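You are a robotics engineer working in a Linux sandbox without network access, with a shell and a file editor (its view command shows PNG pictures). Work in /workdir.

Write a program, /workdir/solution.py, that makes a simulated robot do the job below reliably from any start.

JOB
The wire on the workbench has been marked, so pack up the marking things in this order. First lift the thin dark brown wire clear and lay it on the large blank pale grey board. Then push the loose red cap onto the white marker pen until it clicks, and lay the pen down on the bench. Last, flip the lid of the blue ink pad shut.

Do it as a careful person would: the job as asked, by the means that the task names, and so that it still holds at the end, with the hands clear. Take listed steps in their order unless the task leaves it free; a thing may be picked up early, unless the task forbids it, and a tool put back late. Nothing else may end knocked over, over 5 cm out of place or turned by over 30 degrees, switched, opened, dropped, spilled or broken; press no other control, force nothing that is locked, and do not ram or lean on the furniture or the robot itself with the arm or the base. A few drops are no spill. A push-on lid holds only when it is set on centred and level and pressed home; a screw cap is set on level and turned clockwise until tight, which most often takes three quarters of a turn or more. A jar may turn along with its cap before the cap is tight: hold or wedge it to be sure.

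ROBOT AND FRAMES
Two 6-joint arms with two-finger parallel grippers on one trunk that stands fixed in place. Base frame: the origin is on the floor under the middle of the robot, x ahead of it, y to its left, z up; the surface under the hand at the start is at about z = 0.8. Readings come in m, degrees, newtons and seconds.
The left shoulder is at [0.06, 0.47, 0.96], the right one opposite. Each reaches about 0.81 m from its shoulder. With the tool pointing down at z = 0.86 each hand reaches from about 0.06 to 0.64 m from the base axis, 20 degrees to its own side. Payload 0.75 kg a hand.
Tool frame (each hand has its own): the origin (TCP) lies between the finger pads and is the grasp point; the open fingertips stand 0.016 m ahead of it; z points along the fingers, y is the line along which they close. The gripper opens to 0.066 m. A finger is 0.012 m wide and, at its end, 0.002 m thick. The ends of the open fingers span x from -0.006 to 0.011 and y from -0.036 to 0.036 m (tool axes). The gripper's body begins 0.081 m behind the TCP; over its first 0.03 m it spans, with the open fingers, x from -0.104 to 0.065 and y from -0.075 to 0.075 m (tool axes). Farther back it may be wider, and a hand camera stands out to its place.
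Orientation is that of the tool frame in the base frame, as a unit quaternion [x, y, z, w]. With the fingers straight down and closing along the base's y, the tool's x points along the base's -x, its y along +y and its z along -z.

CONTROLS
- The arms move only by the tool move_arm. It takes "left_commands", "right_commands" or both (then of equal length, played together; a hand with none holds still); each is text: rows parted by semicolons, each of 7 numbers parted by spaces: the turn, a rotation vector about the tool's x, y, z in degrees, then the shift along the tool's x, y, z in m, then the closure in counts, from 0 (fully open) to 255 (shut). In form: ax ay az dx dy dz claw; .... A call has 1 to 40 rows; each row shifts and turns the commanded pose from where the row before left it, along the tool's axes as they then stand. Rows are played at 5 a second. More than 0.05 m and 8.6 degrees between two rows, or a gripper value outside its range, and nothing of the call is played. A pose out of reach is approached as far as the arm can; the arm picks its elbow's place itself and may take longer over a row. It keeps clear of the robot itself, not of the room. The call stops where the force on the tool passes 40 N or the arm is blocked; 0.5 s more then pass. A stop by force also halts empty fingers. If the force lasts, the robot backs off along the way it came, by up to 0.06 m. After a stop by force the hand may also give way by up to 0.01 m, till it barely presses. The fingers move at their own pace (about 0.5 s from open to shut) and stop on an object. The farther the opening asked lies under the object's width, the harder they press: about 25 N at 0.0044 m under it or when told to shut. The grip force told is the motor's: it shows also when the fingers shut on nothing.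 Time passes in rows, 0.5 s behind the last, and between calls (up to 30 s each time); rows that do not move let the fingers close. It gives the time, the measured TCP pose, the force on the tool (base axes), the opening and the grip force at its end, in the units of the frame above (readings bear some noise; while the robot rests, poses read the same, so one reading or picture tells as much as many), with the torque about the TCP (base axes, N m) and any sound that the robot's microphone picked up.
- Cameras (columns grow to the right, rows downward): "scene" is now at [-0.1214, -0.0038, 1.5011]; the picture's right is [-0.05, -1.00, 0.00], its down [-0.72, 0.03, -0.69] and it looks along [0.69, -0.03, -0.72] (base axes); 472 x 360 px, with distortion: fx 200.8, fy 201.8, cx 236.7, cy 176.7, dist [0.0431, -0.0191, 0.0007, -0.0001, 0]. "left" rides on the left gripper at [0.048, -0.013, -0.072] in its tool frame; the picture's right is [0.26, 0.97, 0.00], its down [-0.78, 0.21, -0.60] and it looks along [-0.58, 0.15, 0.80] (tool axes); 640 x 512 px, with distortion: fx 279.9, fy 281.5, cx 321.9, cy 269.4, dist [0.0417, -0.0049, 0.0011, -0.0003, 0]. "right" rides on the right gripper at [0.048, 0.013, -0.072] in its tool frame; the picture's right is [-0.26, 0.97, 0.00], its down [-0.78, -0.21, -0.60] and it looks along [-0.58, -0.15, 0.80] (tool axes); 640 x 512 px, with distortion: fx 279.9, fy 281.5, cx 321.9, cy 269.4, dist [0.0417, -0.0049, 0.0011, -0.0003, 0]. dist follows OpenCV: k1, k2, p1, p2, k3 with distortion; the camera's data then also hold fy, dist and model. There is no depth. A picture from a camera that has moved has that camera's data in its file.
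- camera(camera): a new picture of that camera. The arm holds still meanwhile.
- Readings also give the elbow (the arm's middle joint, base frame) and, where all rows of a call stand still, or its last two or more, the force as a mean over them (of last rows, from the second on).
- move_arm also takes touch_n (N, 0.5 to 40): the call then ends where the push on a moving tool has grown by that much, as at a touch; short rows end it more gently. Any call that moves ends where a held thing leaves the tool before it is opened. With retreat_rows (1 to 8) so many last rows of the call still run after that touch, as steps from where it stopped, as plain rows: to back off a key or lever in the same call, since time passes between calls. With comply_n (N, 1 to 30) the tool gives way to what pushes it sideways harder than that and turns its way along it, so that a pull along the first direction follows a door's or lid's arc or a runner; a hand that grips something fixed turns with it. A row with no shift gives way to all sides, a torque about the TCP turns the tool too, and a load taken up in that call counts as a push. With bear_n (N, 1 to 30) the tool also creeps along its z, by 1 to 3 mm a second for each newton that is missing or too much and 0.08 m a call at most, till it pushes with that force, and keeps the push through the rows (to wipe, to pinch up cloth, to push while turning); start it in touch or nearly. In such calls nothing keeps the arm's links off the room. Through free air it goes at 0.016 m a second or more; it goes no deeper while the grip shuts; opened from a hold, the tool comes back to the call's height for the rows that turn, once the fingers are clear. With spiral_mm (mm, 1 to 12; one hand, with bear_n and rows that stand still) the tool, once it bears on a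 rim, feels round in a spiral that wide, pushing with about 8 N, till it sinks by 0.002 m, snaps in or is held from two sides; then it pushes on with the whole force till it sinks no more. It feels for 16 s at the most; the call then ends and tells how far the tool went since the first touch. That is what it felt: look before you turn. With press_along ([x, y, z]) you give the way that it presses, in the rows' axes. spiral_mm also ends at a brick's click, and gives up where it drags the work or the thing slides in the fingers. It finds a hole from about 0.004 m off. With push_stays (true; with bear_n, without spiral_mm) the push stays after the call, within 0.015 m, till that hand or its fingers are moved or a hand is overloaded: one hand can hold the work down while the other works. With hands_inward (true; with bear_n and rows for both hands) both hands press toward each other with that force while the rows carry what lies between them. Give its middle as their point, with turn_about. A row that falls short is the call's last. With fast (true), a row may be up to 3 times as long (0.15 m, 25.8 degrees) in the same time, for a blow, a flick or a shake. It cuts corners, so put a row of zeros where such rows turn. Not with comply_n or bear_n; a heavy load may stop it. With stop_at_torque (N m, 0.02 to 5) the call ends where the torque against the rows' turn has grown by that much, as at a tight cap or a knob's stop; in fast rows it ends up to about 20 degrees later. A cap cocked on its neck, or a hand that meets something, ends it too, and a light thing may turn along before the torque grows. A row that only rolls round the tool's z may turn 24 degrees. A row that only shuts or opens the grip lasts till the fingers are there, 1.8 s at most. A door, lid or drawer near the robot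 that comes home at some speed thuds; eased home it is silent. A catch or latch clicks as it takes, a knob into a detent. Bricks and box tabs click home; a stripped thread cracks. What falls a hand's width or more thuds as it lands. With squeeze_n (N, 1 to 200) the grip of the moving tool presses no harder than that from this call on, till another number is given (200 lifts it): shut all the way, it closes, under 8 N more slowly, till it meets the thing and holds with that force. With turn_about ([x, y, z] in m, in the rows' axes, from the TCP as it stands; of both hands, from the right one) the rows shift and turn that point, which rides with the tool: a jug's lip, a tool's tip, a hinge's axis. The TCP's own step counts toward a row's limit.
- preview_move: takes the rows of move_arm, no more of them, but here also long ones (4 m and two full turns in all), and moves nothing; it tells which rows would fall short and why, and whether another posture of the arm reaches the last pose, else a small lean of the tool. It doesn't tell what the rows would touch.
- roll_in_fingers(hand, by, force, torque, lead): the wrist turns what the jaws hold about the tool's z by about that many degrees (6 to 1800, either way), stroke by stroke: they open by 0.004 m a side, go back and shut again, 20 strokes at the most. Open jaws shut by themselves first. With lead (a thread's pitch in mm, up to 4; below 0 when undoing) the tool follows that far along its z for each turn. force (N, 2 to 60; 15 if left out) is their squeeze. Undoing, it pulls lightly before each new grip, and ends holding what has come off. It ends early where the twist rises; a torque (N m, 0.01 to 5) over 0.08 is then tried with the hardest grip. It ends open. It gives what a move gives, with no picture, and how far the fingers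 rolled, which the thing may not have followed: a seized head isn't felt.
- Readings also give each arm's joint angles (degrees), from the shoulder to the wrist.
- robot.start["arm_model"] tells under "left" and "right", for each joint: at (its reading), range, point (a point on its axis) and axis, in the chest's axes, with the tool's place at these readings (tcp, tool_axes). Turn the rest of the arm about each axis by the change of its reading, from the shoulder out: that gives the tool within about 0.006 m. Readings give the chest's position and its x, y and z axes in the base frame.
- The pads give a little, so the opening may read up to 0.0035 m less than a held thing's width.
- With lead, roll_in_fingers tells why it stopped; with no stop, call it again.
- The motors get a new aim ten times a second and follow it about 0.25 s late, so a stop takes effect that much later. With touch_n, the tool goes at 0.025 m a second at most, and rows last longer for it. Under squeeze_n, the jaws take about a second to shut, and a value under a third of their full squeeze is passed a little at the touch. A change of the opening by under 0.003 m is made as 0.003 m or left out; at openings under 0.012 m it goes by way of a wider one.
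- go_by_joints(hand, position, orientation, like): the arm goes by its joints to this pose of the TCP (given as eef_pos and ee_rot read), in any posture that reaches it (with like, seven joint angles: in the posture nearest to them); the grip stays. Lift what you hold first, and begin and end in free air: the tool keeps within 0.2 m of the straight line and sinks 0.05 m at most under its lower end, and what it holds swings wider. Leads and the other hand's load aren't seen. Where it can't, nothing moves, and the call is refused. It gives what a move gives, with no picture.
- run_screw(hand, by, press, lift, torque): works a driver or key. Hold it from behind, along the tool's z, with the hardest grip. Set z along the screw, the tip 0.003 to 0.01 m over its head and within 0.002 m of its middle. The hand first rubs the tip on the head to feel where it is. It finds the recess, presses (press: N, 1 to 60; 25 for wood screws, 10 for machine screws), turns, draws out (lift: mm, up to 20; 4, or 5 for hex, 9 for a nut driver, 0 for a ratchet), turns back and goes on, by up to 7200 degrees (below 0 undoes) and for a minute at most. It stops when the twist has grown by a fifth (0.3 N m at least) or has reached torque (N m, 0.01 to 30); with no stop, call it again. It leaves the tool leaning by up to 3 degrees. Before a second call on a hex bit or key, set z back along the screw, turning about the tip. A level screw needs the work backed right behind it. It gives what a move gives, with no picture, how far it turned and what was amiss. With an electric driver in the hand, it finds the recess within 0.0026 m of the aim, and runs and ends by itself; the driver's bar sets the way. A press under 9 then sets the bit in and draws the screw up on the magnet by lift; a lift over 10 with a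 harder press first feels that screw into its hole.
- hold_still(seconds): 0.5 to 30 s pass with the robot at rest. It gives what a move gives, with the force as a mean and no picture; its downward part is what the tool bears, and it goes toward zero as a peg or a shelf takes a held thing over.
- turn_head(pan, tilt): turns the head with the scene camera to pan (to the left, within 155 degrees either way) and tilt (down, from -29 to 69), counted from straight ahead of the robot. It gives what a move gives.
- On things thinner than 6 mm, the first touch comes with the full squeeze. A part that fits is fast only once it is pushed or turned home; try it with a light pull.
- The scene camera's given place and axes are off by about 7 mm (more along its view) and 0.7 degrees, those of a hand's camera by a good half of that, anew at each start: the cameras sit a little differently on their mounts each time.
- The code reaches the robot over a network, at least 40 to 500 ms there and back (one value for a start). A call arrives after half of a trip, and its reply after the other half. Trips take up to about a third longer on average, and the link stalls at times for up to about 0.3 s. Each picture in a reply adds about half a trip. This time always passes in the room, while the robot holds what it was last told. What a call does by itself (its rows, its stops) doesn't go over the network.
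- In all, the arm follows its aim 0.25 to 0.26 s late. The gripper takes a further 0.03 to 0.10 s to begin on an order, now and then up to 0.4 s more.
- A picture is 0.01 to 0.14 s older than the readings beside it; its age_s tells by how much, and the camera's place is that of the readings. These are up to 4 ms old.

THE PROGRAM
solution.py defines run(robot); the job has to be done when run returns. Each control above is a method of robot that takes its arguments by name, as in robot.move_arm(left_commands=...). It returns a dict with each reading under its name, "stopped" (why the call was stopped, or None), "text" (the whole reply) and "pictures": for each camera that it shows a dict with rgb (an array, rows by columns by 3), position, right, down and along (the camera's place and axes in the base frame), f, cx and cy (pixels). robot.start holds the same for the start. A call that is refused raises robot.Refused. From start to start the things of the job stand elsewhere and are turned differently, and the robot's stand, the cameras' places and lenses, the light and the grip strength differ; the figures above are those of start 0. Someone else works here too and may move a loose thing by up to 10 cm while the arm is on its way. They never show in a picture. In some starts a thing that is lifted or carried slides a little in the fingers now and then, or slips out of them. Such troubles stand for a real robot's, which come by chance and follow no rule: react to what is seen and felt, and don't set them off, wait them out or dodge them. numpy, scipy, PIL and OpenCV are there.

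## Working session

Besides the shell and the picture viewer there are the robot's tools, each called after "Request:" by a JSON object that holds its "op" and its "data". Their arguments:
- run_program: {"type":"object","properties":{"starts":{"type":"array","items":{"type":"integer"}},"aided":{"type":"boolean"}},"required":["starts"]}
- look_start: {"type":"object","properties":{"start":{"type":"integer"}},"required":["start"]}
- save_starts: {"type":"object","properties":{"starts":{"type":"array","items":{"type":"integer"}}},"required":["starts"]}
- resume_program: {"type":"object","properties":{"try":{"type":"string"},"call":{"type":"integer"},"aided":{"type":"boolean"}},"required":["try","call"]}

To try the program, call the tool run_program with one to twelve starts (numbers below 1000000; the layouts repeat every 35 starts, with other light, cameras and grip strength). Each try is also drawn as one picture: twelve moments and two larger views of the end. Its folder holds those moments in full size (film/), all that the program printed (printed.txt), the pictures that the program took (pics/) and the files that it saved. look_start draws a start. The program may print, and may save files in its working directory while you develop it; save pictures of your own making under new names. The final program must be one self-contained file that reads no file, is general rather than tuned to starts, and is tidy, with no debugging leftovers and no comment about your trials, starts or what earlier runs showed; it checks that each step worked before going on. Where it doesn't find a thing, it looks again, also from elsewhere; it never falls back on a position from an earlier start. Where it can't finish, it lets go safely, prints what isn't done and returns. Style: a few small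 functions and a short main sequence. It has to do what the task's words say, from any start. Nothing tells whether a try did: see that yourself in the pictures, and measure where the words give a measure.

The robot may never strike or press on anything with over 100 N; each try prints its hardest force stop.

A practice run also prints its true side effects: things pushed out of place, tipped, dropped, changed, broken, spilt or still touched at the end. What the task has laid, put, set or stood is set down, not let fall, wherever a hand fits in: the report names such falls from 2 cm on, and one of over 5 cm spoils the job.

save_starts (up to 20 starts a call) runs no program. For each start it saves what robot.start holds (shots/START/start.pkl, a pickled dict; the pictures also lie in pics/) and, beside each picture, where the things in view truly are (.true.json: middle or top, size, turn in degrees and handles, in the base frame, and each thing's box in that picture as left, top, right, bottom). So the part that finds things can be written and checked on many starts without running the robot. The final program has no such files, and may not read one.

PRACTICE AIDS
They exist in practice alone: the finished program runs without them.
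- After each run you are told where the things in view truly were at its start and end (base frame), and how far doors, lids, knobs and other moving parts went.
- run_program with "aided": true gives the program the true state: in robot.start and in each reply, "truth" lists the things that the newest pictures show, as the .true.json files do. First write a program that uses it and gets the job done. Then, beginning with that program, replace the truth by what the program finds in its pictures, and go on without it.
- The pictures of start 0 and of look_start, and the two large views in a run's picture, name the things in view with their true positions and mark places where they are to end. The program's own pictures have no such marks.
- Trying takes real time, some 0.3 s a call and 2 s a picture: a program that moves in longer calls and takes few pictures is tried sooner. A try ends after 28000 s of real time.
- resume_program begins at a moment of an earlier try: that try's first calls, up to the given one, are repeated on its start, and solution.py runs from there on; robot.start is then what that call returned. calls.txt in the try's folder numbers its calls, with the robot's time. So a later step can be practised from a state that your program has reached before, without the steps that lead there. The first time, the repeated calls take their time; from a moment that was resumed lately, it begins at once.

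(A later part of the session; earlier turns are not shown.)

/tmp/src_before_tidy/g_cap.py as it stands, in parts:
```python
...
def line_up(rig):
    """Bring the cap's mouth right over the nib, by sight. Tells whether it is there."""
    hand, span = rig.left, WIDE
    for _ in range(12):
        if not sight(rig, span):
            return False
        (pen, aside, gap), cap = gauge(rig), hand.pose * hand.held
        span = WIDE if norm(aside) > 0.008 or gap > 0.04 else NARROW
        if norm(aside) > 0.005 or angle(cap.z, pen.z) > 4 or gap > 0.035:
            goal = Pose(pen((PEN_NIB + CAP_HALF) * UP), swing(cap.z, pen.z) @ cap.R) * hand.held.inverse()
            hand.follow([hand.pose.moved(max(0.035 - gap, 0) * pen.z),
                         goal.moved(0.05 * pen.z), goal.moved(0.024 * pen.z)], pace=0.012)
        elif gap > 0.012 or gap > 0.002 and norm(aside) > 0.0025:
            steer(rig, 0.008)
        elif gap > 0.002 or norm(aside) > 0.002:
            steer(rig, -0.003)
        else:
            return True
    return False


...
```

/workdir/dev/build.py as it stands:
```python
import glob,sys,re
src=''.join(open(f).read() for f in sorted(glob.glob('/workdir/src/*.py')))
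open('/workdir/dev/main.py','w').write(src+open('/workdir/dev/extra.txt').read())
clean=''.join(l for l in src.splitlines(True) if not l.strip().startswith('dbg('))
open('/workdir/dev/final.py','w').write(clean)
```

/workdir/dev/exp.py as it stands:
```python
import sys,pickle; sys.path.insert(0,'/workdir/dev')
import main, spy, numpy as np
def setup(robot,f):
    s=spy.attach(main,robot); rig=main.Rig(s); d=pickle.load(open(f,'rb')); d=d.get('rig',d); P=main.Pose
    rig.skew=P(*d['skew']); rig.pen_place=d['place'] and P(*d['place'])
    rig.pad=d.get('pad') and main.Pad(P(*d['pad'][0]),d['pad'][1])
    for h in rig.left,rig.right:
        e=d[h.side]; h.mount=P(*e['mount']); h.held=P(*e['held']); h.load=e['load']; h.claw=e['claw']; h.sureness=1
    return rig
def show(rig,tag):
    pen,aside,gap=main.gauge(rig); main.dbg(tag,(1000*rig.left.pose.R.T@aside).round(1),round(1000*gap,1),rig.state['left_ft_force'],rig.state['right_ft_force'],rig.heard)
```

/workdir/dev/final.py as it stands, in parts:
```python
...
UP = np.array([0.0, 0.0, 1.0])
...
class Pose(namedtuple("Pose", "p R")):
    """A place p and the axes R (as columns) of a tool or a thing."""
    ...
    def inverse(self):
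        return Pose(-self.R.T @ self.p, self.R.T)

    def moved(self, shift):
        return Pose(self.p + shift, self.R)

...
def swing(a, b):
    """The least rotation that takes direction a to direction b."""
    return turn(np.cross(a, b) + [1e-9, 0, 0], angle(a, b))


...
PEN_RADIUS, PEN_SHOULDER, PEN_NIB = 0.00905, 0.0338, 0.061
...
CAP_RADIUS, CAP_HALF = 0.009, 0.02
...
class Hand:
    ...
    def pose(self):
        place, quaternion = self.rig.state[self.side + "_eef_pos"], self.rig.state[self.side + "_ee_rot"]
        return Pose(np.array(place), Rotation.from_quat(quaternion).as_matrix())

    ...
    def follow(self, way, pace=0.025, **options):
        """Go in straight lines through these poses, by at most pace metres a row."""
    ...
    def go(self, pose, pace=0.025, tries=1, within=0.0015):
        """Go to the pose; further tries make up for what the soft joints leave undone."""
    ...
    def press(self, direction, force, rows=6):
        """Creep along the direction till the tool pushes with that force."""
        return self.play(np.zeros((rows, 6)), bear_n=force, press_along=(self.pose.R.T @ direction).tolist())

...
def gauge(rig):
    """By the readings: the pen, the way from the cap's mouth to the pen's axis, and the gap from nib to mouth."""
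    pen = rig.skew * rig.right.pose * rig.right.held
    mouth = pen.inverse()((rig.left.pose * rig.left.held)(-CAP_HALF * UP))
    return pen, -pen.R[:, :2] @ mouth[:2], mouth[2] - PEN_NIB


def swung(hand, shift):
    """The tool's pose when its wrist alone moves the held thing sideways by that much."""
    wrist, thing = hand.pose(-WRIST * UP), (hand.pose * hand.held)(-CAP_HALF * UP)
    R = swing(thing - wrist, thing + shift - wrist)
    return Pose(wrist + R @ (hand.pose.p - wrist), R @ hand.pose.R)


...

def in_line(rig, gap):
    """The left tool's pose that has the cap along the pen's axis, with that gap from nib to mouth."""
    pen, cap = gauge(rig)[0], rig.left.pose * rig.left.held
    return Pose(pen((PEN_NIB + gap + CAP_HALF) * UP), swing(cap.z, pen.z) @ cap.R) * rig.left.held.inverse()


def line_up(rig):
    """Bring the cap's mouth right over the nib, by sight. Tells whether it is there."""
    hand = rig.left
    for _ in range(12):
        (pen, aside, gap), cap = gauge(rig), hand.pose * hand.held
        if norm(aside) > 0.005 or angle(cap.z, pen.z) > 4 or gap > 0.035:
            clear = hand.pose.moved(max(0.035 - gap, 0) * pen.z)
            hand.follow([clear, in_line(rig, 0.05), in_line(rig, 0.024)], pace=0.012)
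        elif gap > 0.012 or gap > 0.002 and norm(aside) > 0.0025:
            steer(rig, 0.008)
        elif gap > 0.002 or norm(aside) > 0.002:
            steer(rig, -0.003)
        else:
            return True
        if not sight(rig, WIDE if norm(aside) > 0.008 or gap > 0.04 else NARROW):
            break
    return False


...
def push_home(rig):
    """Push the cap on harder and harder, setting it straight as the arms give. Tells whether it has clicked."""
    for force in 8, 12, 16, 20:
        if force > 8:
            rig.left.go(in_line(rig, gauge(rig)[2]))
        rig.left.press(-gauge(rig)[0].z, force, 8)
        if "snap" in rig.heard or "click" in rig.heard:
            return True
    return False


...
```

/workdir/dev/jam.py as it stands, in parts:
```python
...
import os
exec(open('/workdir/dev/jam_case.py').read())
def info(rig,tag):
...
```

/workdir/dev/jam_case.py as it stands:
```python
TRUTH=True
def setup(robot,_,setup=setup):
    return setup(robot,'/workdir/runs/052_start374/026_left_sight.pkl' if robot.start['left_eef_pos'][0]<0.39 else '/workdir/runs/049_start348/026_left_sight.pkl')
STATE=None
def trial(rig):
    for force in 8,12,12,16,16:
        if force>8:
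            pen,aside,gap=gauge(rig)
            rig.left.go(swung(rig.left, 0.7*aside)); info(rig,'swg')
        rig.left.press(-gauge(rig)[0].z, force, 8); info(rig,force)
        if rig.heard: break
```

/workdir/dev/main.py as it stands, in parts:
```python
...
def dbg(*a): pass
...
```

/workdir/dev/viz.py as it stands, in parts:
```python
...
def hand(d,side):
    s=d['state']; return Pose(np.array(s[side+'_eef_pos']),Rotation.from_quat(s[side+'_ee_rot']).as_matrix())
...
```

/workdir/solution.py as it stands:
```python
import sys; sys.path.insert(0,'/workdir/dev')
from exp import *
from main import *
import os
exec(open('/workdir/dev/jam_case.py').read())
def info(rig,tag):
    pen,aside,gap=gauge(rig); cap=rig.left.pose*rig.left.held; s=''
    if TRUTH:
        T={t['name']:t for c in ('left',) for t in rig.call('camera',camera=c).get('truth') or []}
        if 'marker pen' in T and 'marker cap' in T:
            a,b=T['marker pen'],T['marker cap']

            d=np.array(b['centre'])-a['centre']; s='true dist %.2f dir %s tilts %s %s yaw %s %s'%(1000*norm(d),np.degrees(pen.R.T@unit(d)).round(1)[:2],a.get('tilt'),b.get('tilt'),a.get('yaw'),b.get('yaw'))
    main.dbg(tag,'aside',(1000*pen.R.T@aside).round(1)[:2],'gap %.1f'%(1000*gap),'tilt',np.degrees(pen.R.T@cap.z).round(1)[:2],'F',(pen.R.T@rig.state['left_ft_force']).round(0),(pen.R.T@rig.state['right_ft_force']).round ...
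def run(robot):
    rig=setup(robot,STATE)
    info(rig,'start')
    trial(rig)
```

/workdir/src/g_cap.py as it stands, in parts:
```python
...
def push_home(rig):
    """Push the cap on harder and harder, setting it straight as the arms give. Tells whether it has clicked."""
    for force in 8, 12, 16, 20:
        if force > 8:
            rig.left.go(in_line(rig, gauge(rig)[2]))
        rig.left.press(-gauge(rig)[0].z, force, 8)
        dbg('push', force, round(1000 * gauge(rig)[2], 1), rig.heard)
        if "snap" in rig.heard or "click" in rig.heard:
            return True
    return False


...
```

Request:
{"op": "resume_program", "data": {"try": "052_start374", "call": 105, "aided": true}}

```text
start 374: the program ran to its end; ended at 143 s after 7 calls; force stops 0; side effects: marker was pushed out of place; marker is still touched; marker/cap is still touched; picture: runs/054_start374/film.png
truly, at the start (base frame, m): brown wire middle [0.524, -0.032, 0.803]; blank backing board middle [0.62, 0.275, 0.801], turned 39.0 degrees; marker pen middle [0.299, -0.18, 0.809], turned -90.0 degrees; ink pad lid middle [0.618, -0.298, 0.84], turned to 110.1 degrees (shut 0.0, open 179.0); marker cap middle [0.33, -0.05, 0.82], turned -90.0 degrees; staple gun middle [0.426, -0.466, 0.811], turned -73.0 degrees; staple gun lever middle [0.382, -0.468, 0.811], turned to -0.0 degrees (shut 0.0, open 26.0); ink pad middle [0.573, -0.329, 0.807], turned -55.0 degrees; magazine catch middle [0.456, -0.529, 0.811], turned to -0.0 degrees (shut 0.0, open 28.0)
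truly, at the end (base frame, m): brown wire middle [0.625, 0.26, 0.806]; blank backing board middle [0.625, 0.269, 0.801], turned 39.0 degrees; marker pen middle [0.389, 0.018, 0.909], turned 103.0 degrees; ink pad lid middle [0.618, -0.298, 0.84], turned to 110.1 degrees (shut 0.0, open 179.0); marker cap middle [0.375, 0.039, 0.957], turned -28.0 degrees; ink pad middle [0.573, -0.329, 0.807], turned -55.0 degrees
truly, parts that move: ink pad lid turns from 0 (shut) to 179 (open) degrees: 110.1 at the start, 110.1 to 110.1 on the way, 110.1 at the end; staple gun lever turns from 0 (shut) to 26 (open) degrees: -0 at the start, -0 to -0 on the way, -0 at the end; magazine catch turns from 0 (shut) to 28 (open) degrees: -0 at the start, -0 to -0 on the way, -0 at the end
```

Request:
{"op": "resume_program", "data": {"try": "049_start348", "call": 107, "aided": true}}

```text
start 348: the program ran to its end; ended at 153 s after 15 calls; force stops 0; side effects: marker was pushed out of place; marker is still touched; marker/cap is still touched; marker/cap does not stay where it was left; marker does not stay where it was left; picture: runs/055_start348/film.png
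truly, at the start (base frame, m): brown wire middle [0.524, -0.082, 0.803]; blank backing board middle [0.55, 0.233, 0.801], turned 23.0 degrees; marker pen middle [0.299, -0.23, 0.809], turned -90.0 degrees; ink pad lid middle [0.634, -0.298, 0.84], turned to 110.1 degrees (shut 0.0, open 179.0); marker cap middle [0.33, -0.1, 0.82], turned -90.0 degrees; staple gun middle [0.426, -0.516, 0.811], turned -73.0 degrees; ink pad middle [0.584, -0.275, 0.807], turned -114.0 degrees; staple gun lever middle [0.382, -0.518, 0.811], turned to -0.0 degrees (shut 0.0, open 26.0)
truly, at the end (base frame, m): brown wire middle [0.552, 0.237, 0.806]; blank backing board middle [0.55, 0.233, 0.801], turned 23.0 degrees; marker pen middle [0.446, -0.051, 0.906], turned 102.0 degrees; ink pad lid middle [0.634, -0.298, 0.84], turned to 110.1 degrees (shut 0.0, open 179.0); marker cap middle [0.433, -0.03, 0.954], turned -24.0 degrees; ink pad middle [0.584, -0.275, 0.807], turned -114.0 degrees
truly, parts that move: ink pad lid turns from 0 (shut) to 179 (open) degrees: 110.1 at the start, 110.1 to 110.1 on the way, 110.1 at the end; staple gun lever turns from 0 (shut) to 26 (open) degrees: -0 at the start, -0 to -0 on the way, -0 at the end
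```

```bash
cd /workdir; for d in $(ls -d runs/* | tail -2); do echo $d; grep "\* " $d/log.txt | cut -c1-220; done
```

```text
runs/054_start374
    * start aside [-0.1 -0.2] gap -12.6 tilt [ 0.9 -0.4] F [-8. -5.  7.] [ 3. -1.  1.] true dist 68.59 dir [ 3.4 -1.8] tilts 31 30 yaw 104.0 -27.0 
    * 8 aside [ 0.3 -0.6] gap -25.9 tilt [ 1.5 -1.1] F [-10.  -5.  13.] [ 4.  2. -2.] true dist 54.02 dir [ 6.  -2.5] tilts 30 31 yaw 104.0 -27.0 
    * swg aside [ 0.3 -0.7] gap -26.1 tilt [ 1.5 -1.2] F [-9. -4. 13.] [ 4.  2. -3.] true dist 55.30 dir [ 5.4 -2.3] tilts 30 31 yaw 104.0 -27.0 
    * 12 aside [-0.4 -0.6] gap -27.5 tilt [ 2.6 -2.1] F [-10.  -7.  22.] [  4.   3. -10.] true dist 54.23 dir [ 8.5 -1.8] tilts 28 29 yaw 103.0 -28.0 heard: snap
runs/055_start348
    * start aside [1.  0.6] gap -12.4 tilt [ 1.9 -1.9] F [-13.  -8.   8.] [ 3. -1.  1.] true dist 67.30 dir [ 0.6 -4.3] tilts 29 31 yaw 103.0 -24.0 
    * 8 aside [ 0.  -1.1] gap -25.6 tilt [ 2.3 -2.7] F [-13.  -8.  14.] [ 5.  0. -2.] true dist 54.17 dir [ 1.7 -3.8] tilts 30 31 yaw 102.0 -24.0 
    * swg aside [ 0.1 -1.4] gap -25.5 tilt [ 2.2 -2.7] F [-9. -5. 12.] [ 4.  0. -2.] true dist 55.46 dir [ 1.3 -3.5] tilts 30 31 yaw 102.0 -24.0 
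    * 12 aside [-3.1 -2.3] gap -26.3 tilt [ 2.5 -3.9] F [-13.  -8.  23.] [ 3.  4. -9.] true dist 53.98 dir [ 5.2 -3.2] tilts 28 32 yaw 102.0 -23.0 
    * swg aside [-3.4 -2.1] gap -26.4 tilt [ 2.8 -3.5] F [-14.  -7.  20.] [ 4.  3. -9.] true dist 54.23 dir [ 5.4 -4.1] tilts 28 32 yaw 102.0 -24.0 
    * 12 aside [-5.1 -2.7] gap -26.9 tilt [ 3.1 -3.8] F [-11.  -7.  23.] [  5.   3. -10.] true dist 53.85 dir [ 6.7 -4.3] tilts 27 31 yaw 102.0 -24.0 
    * swg aside [-4.1 -2.2] gap -27.2 tilt [ 3.3 -3.6] F [-12.  -7.  23.] [  3.   2. -11.] true dist 53.98 dir [ 5.7 -3.2] tilts 27 30 yaw 102.0 -24.0 heard: snap
    * 16 aside [-4.1 -2.2] gap -26.8 tilt [ 4.  -4.1] F [-14.  -8.  29.] [  5.   2. -14.] true dist 53.98 dir [ 6.2 -3.4] tilts 26 29 yaw 102.0 -24.0 heard: snap
```

```bash
cd /workdir; python3 - <<'EOF'
p='src/g_cap.py'; s=open(p).read()
s=s[:s.index('def in_line')]+s[s.index('def line_up'):]
s=s.replace('''            clear = hand.pose.moved(max(0.035 - gap, 0) * pen.z)
            hand.follow([clear, in_line(rig, 0.05), in_line(rig, 0.024)], pace=0.012)
''','''            goal = Pose(pen((PEN_NIB + CAP_HALF) * UP), swing(cap.z, pen.z) @ cap.R) * hand.held.inverse()
            hand.follow([hand.pose.moved(max(0.035 - gap, 0) * pen.z),
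                         goal.moved(0.05 * pen.z), goal.moved(0.024 * pen.z)], pace=0.012)
''')
old=s[s.index('    """Push the cap on harder'):s.index("        dbg('push'")]
s=s.replace(old,'''    """Push the cap on harder and harder, keeping it in line as the arms give. Tells whether it has clicked."""
    for force in 8, 12, 12, 16, 16:
        pen, aside, _ = gauge(rig)
        rig.left.go(swung(rig.left, aside))
        rig.left.press(-pen.z, force, 8)
''')
open(p,'w').write(s)
s=open('dev/jam_case.py').read()
open('dev/jam_case.py','w').write(s[:s.index('def trial')]+"def trial(rig):\n    push_home(rig); info(rig,'end')\n")
EOF
python3 dev/build.py; diff dev/final.py dev/fallback_047.py | grep '^<'
```

```text
<     for looks in range(12):
<         if height == NEAR and off < 0.02 + 0.005 * looks:
<     """Push the cap on harder and harder, keeping it in line as the arms give. Tells whether it has clicked."""
<     for force in 8, 12, 12, 16, 16:
<         pen, aside, _ = gauge(rig)
<         rig.left.go(swung(rig.left, aside))
<         rig.left.press(-pen.z, force, 8)
<     """The easiest stroke, with the fingers as upright and as square to the lid as the arm allows.
< 
<     A hand that is over the ink pad already keeps facing the same way if it can.
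<     """
<     is_near = norm((hand.pose.p - pad.pose.p)[:2]) < 0.15
<         cost = 4 * sum(strain(hand.side, way[k]) for k in (0, 4, -1)) + (lean / 20) ** 2 + (skew / 15) ** 2
<         options.append((cost + flip / 600 + is_near * (angle(hand.pose.R[:, 1], way[0].R[:, 1]) / 60) ** 2, way))
```

Request:
{"op": "resume_program", "data": {"try": "052_start374", "call": 105, "aided": true}}

```text
start 374: the program ran to its end; ended at 143 s after 6 calls; force stops 0; side effects: marker was pushed out of place; marker is still touched; marker/cap is still touched; picture: runs/056_start374/film.png
truly, at the start (base frame, m): brown wire middle [0.524, -0.032, 0.803]; blank backing board middle [0.62, 0.275, 0.801], turned 39.0 degrees; marker pen middle [0.299, -0.18, 0.809], turned -90.0 degrees; ink pad lid middle [0.618, -0.298, 0.84], turned to 110.1 degrees (shut 0.0, open 179.0); marker cap middle [0.33, -0.05, 0.82], turned -90.0 degrees; staple gun middle [0.426, -0.466, 0.811], turned -73.0 degrees; staple gun lever middle [0.382, -0.468, 0.811], turned to -0.0 degrees (shut 0.0, open 26.0); ink pad middle [0.573, -0.329, 0.807], turned -55.0 degrees; magazine catch middle [0.456, -0.529, 0.811], turned to -0.0 degrees (shut 0.0, open 28.0)
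truly, at the end (base frame, m): brown wire middle [0.625, 0.26, 0.806]; blank backing board middle [0.625, 0.269, 0.801], turned 39.0 degrees; marker pen middle [0.389, 0.018, 0.909], turned 103.0 degrees; ink pad lid middle [0.618, -0.298, 0.84], turned to 110.1 degrees (shut 0.0, open 179.0); marker cap middle [0.375, 0.039, 0.957], turned -28.0 degrees; ink pad middle [0.573, -0.329, 0.807], turned -55.0 degrees
truly, parts that move: ink pad lid turns from 0 (shut) to 179 (open) degrees: 110.1 at the start, 110.1 to 110.1 on the way, 110.1 at the end; staple gun lever turns from 0 (shut) to 26 (open) degrees: -0 at the start, -0 to -0 on the way, -0 at the end; magazine catch turns from 0 (shut) to 28 (open) degrees: -0 at the start, -0 to -0 on the way, -0 at the end
```

Request:
{"op": "resume_program", "data": {"try": "049_start348", "call": 107, "aided": true}}

```text
start 348: the program ran to its end; ended at 149 s after 8 calls; force stops 0; side effects: marker was pushed out of place; marker is still touched; marker/cap is still touched; picture: runs/057_start348/film.png
truly, at the start (base frame, m): brown wire middle [0.524, -0.082, 0.803]; blank backing board middle [0.55, 0.233, 0.801], turned 23.0 degrees; marker pen middle [0.299, -0.23, 0.809], turned -90.0 degrees; ink pad lid middle [0.634, -0.298, 0.84], turned to 110.1 degrees (shut 0.0, open 179.0); marker cap middle [0.33, -0.1, 0.82], turned -90.0 degrees; staple gun middle [0.426, -0.516, 0.811], turned -73.0 degrees; ink pad middle [0.584, -0.275, 0.807], turned -114.0 degrees; staple gun lever middle [0.382, -0.518, 0.811], turned to -0.0 degrees (shut 0.0, open 26.0)
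truly, at the end (base frame, m): brown wire middle [0.552, 0.237, 0.806]; blank backing board middle [0.55, 0.233, 0.801], turned 23.0 degrees; marker pen middle [0.445, -0.049, 0.91], turned 102.0 degrees; ink pad lid middle [0.634, -0.298, 0.84], turned to 110.1 degrees (shut 0.0, open 179.0); marker cap middle [0.431, -0.027, 0.957], turned -24.0 degrees; ink pad middle [0.584, -0.275, 0.807], turned -114.0 degrees
truly, parts that move: ink pad lid turns from 0 (shut) to 179 (open) degrees: 110.1 at the start, 110.1 to 110.1 on the way, 110.1 at the end; staple gun lever turns from 0 (shut) to 26 (open) degrees: -0 at the start, -0 to -0 on the way, -0 at the end
```

```bash
cd /workdir; for d in $(ls -d runs/* | tail -2); do echo $d; grep "\* " $d/log.txt | cut -c1-220; done; cp dev/fallback_047.py solution.py
```

```text
runs/056_start374
    * start aside [-0.1 -0.2] gap -12.6 tilt [ 0.9 -0.4] F [-8. -5.  7.] [ 3. -1.  1.] true dist 68.59 dir [ 3.4 -1.8] tilts 31 30 yaw 104.0 -27.0 
    * push 8 -25.7000 
    * push 12 -27.7000 heard: snap
    * end aside [-0.9 -1. ] gap -27.7 tilt [ 2.6 -2.1] F [-11.  -6.  22.] [ 5.  3. -9.] true dist 54.23 dir [ 8.6 -1.7] tilts 27 29 yaw 103.0 -28.0 heard: snap
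runs/057_start348
    * start aside [1.  0.6] gap -12.4 tilt [ 1.9 -1.9] F [-13.  -8.   8.] [ 3. -1.  1.] true dist 67.30 dir [ 0.6 -4.3] tilts 29 31 yaw 103.0 -24.0 
    * push 8 -25.5000 
    * push 12 -26.4000 
    * push 12 -26.9000 heard: snap
    * end aside [-3.3 -2.3] gap -26.9 tilt [ 3.2 -3.8] F [-13.  -8.  24.] [  4.   4. -11.] true dist 53.75 dir [ 4.3 -4.5] tilts 27 30 yaw 102.0 -24.0 heard: snap
```

```bash
cd /workdir; cp dev/final.py solution.py; cp dev/final.py dev/cand_058.py; awk 'length>120' solution.py | wc -l; grep -c dbg solution.py; python3 -m pyflakes solution.py 2>&1 | head -3
```

```text
0
0
python3.13: No module named pyflakes
```

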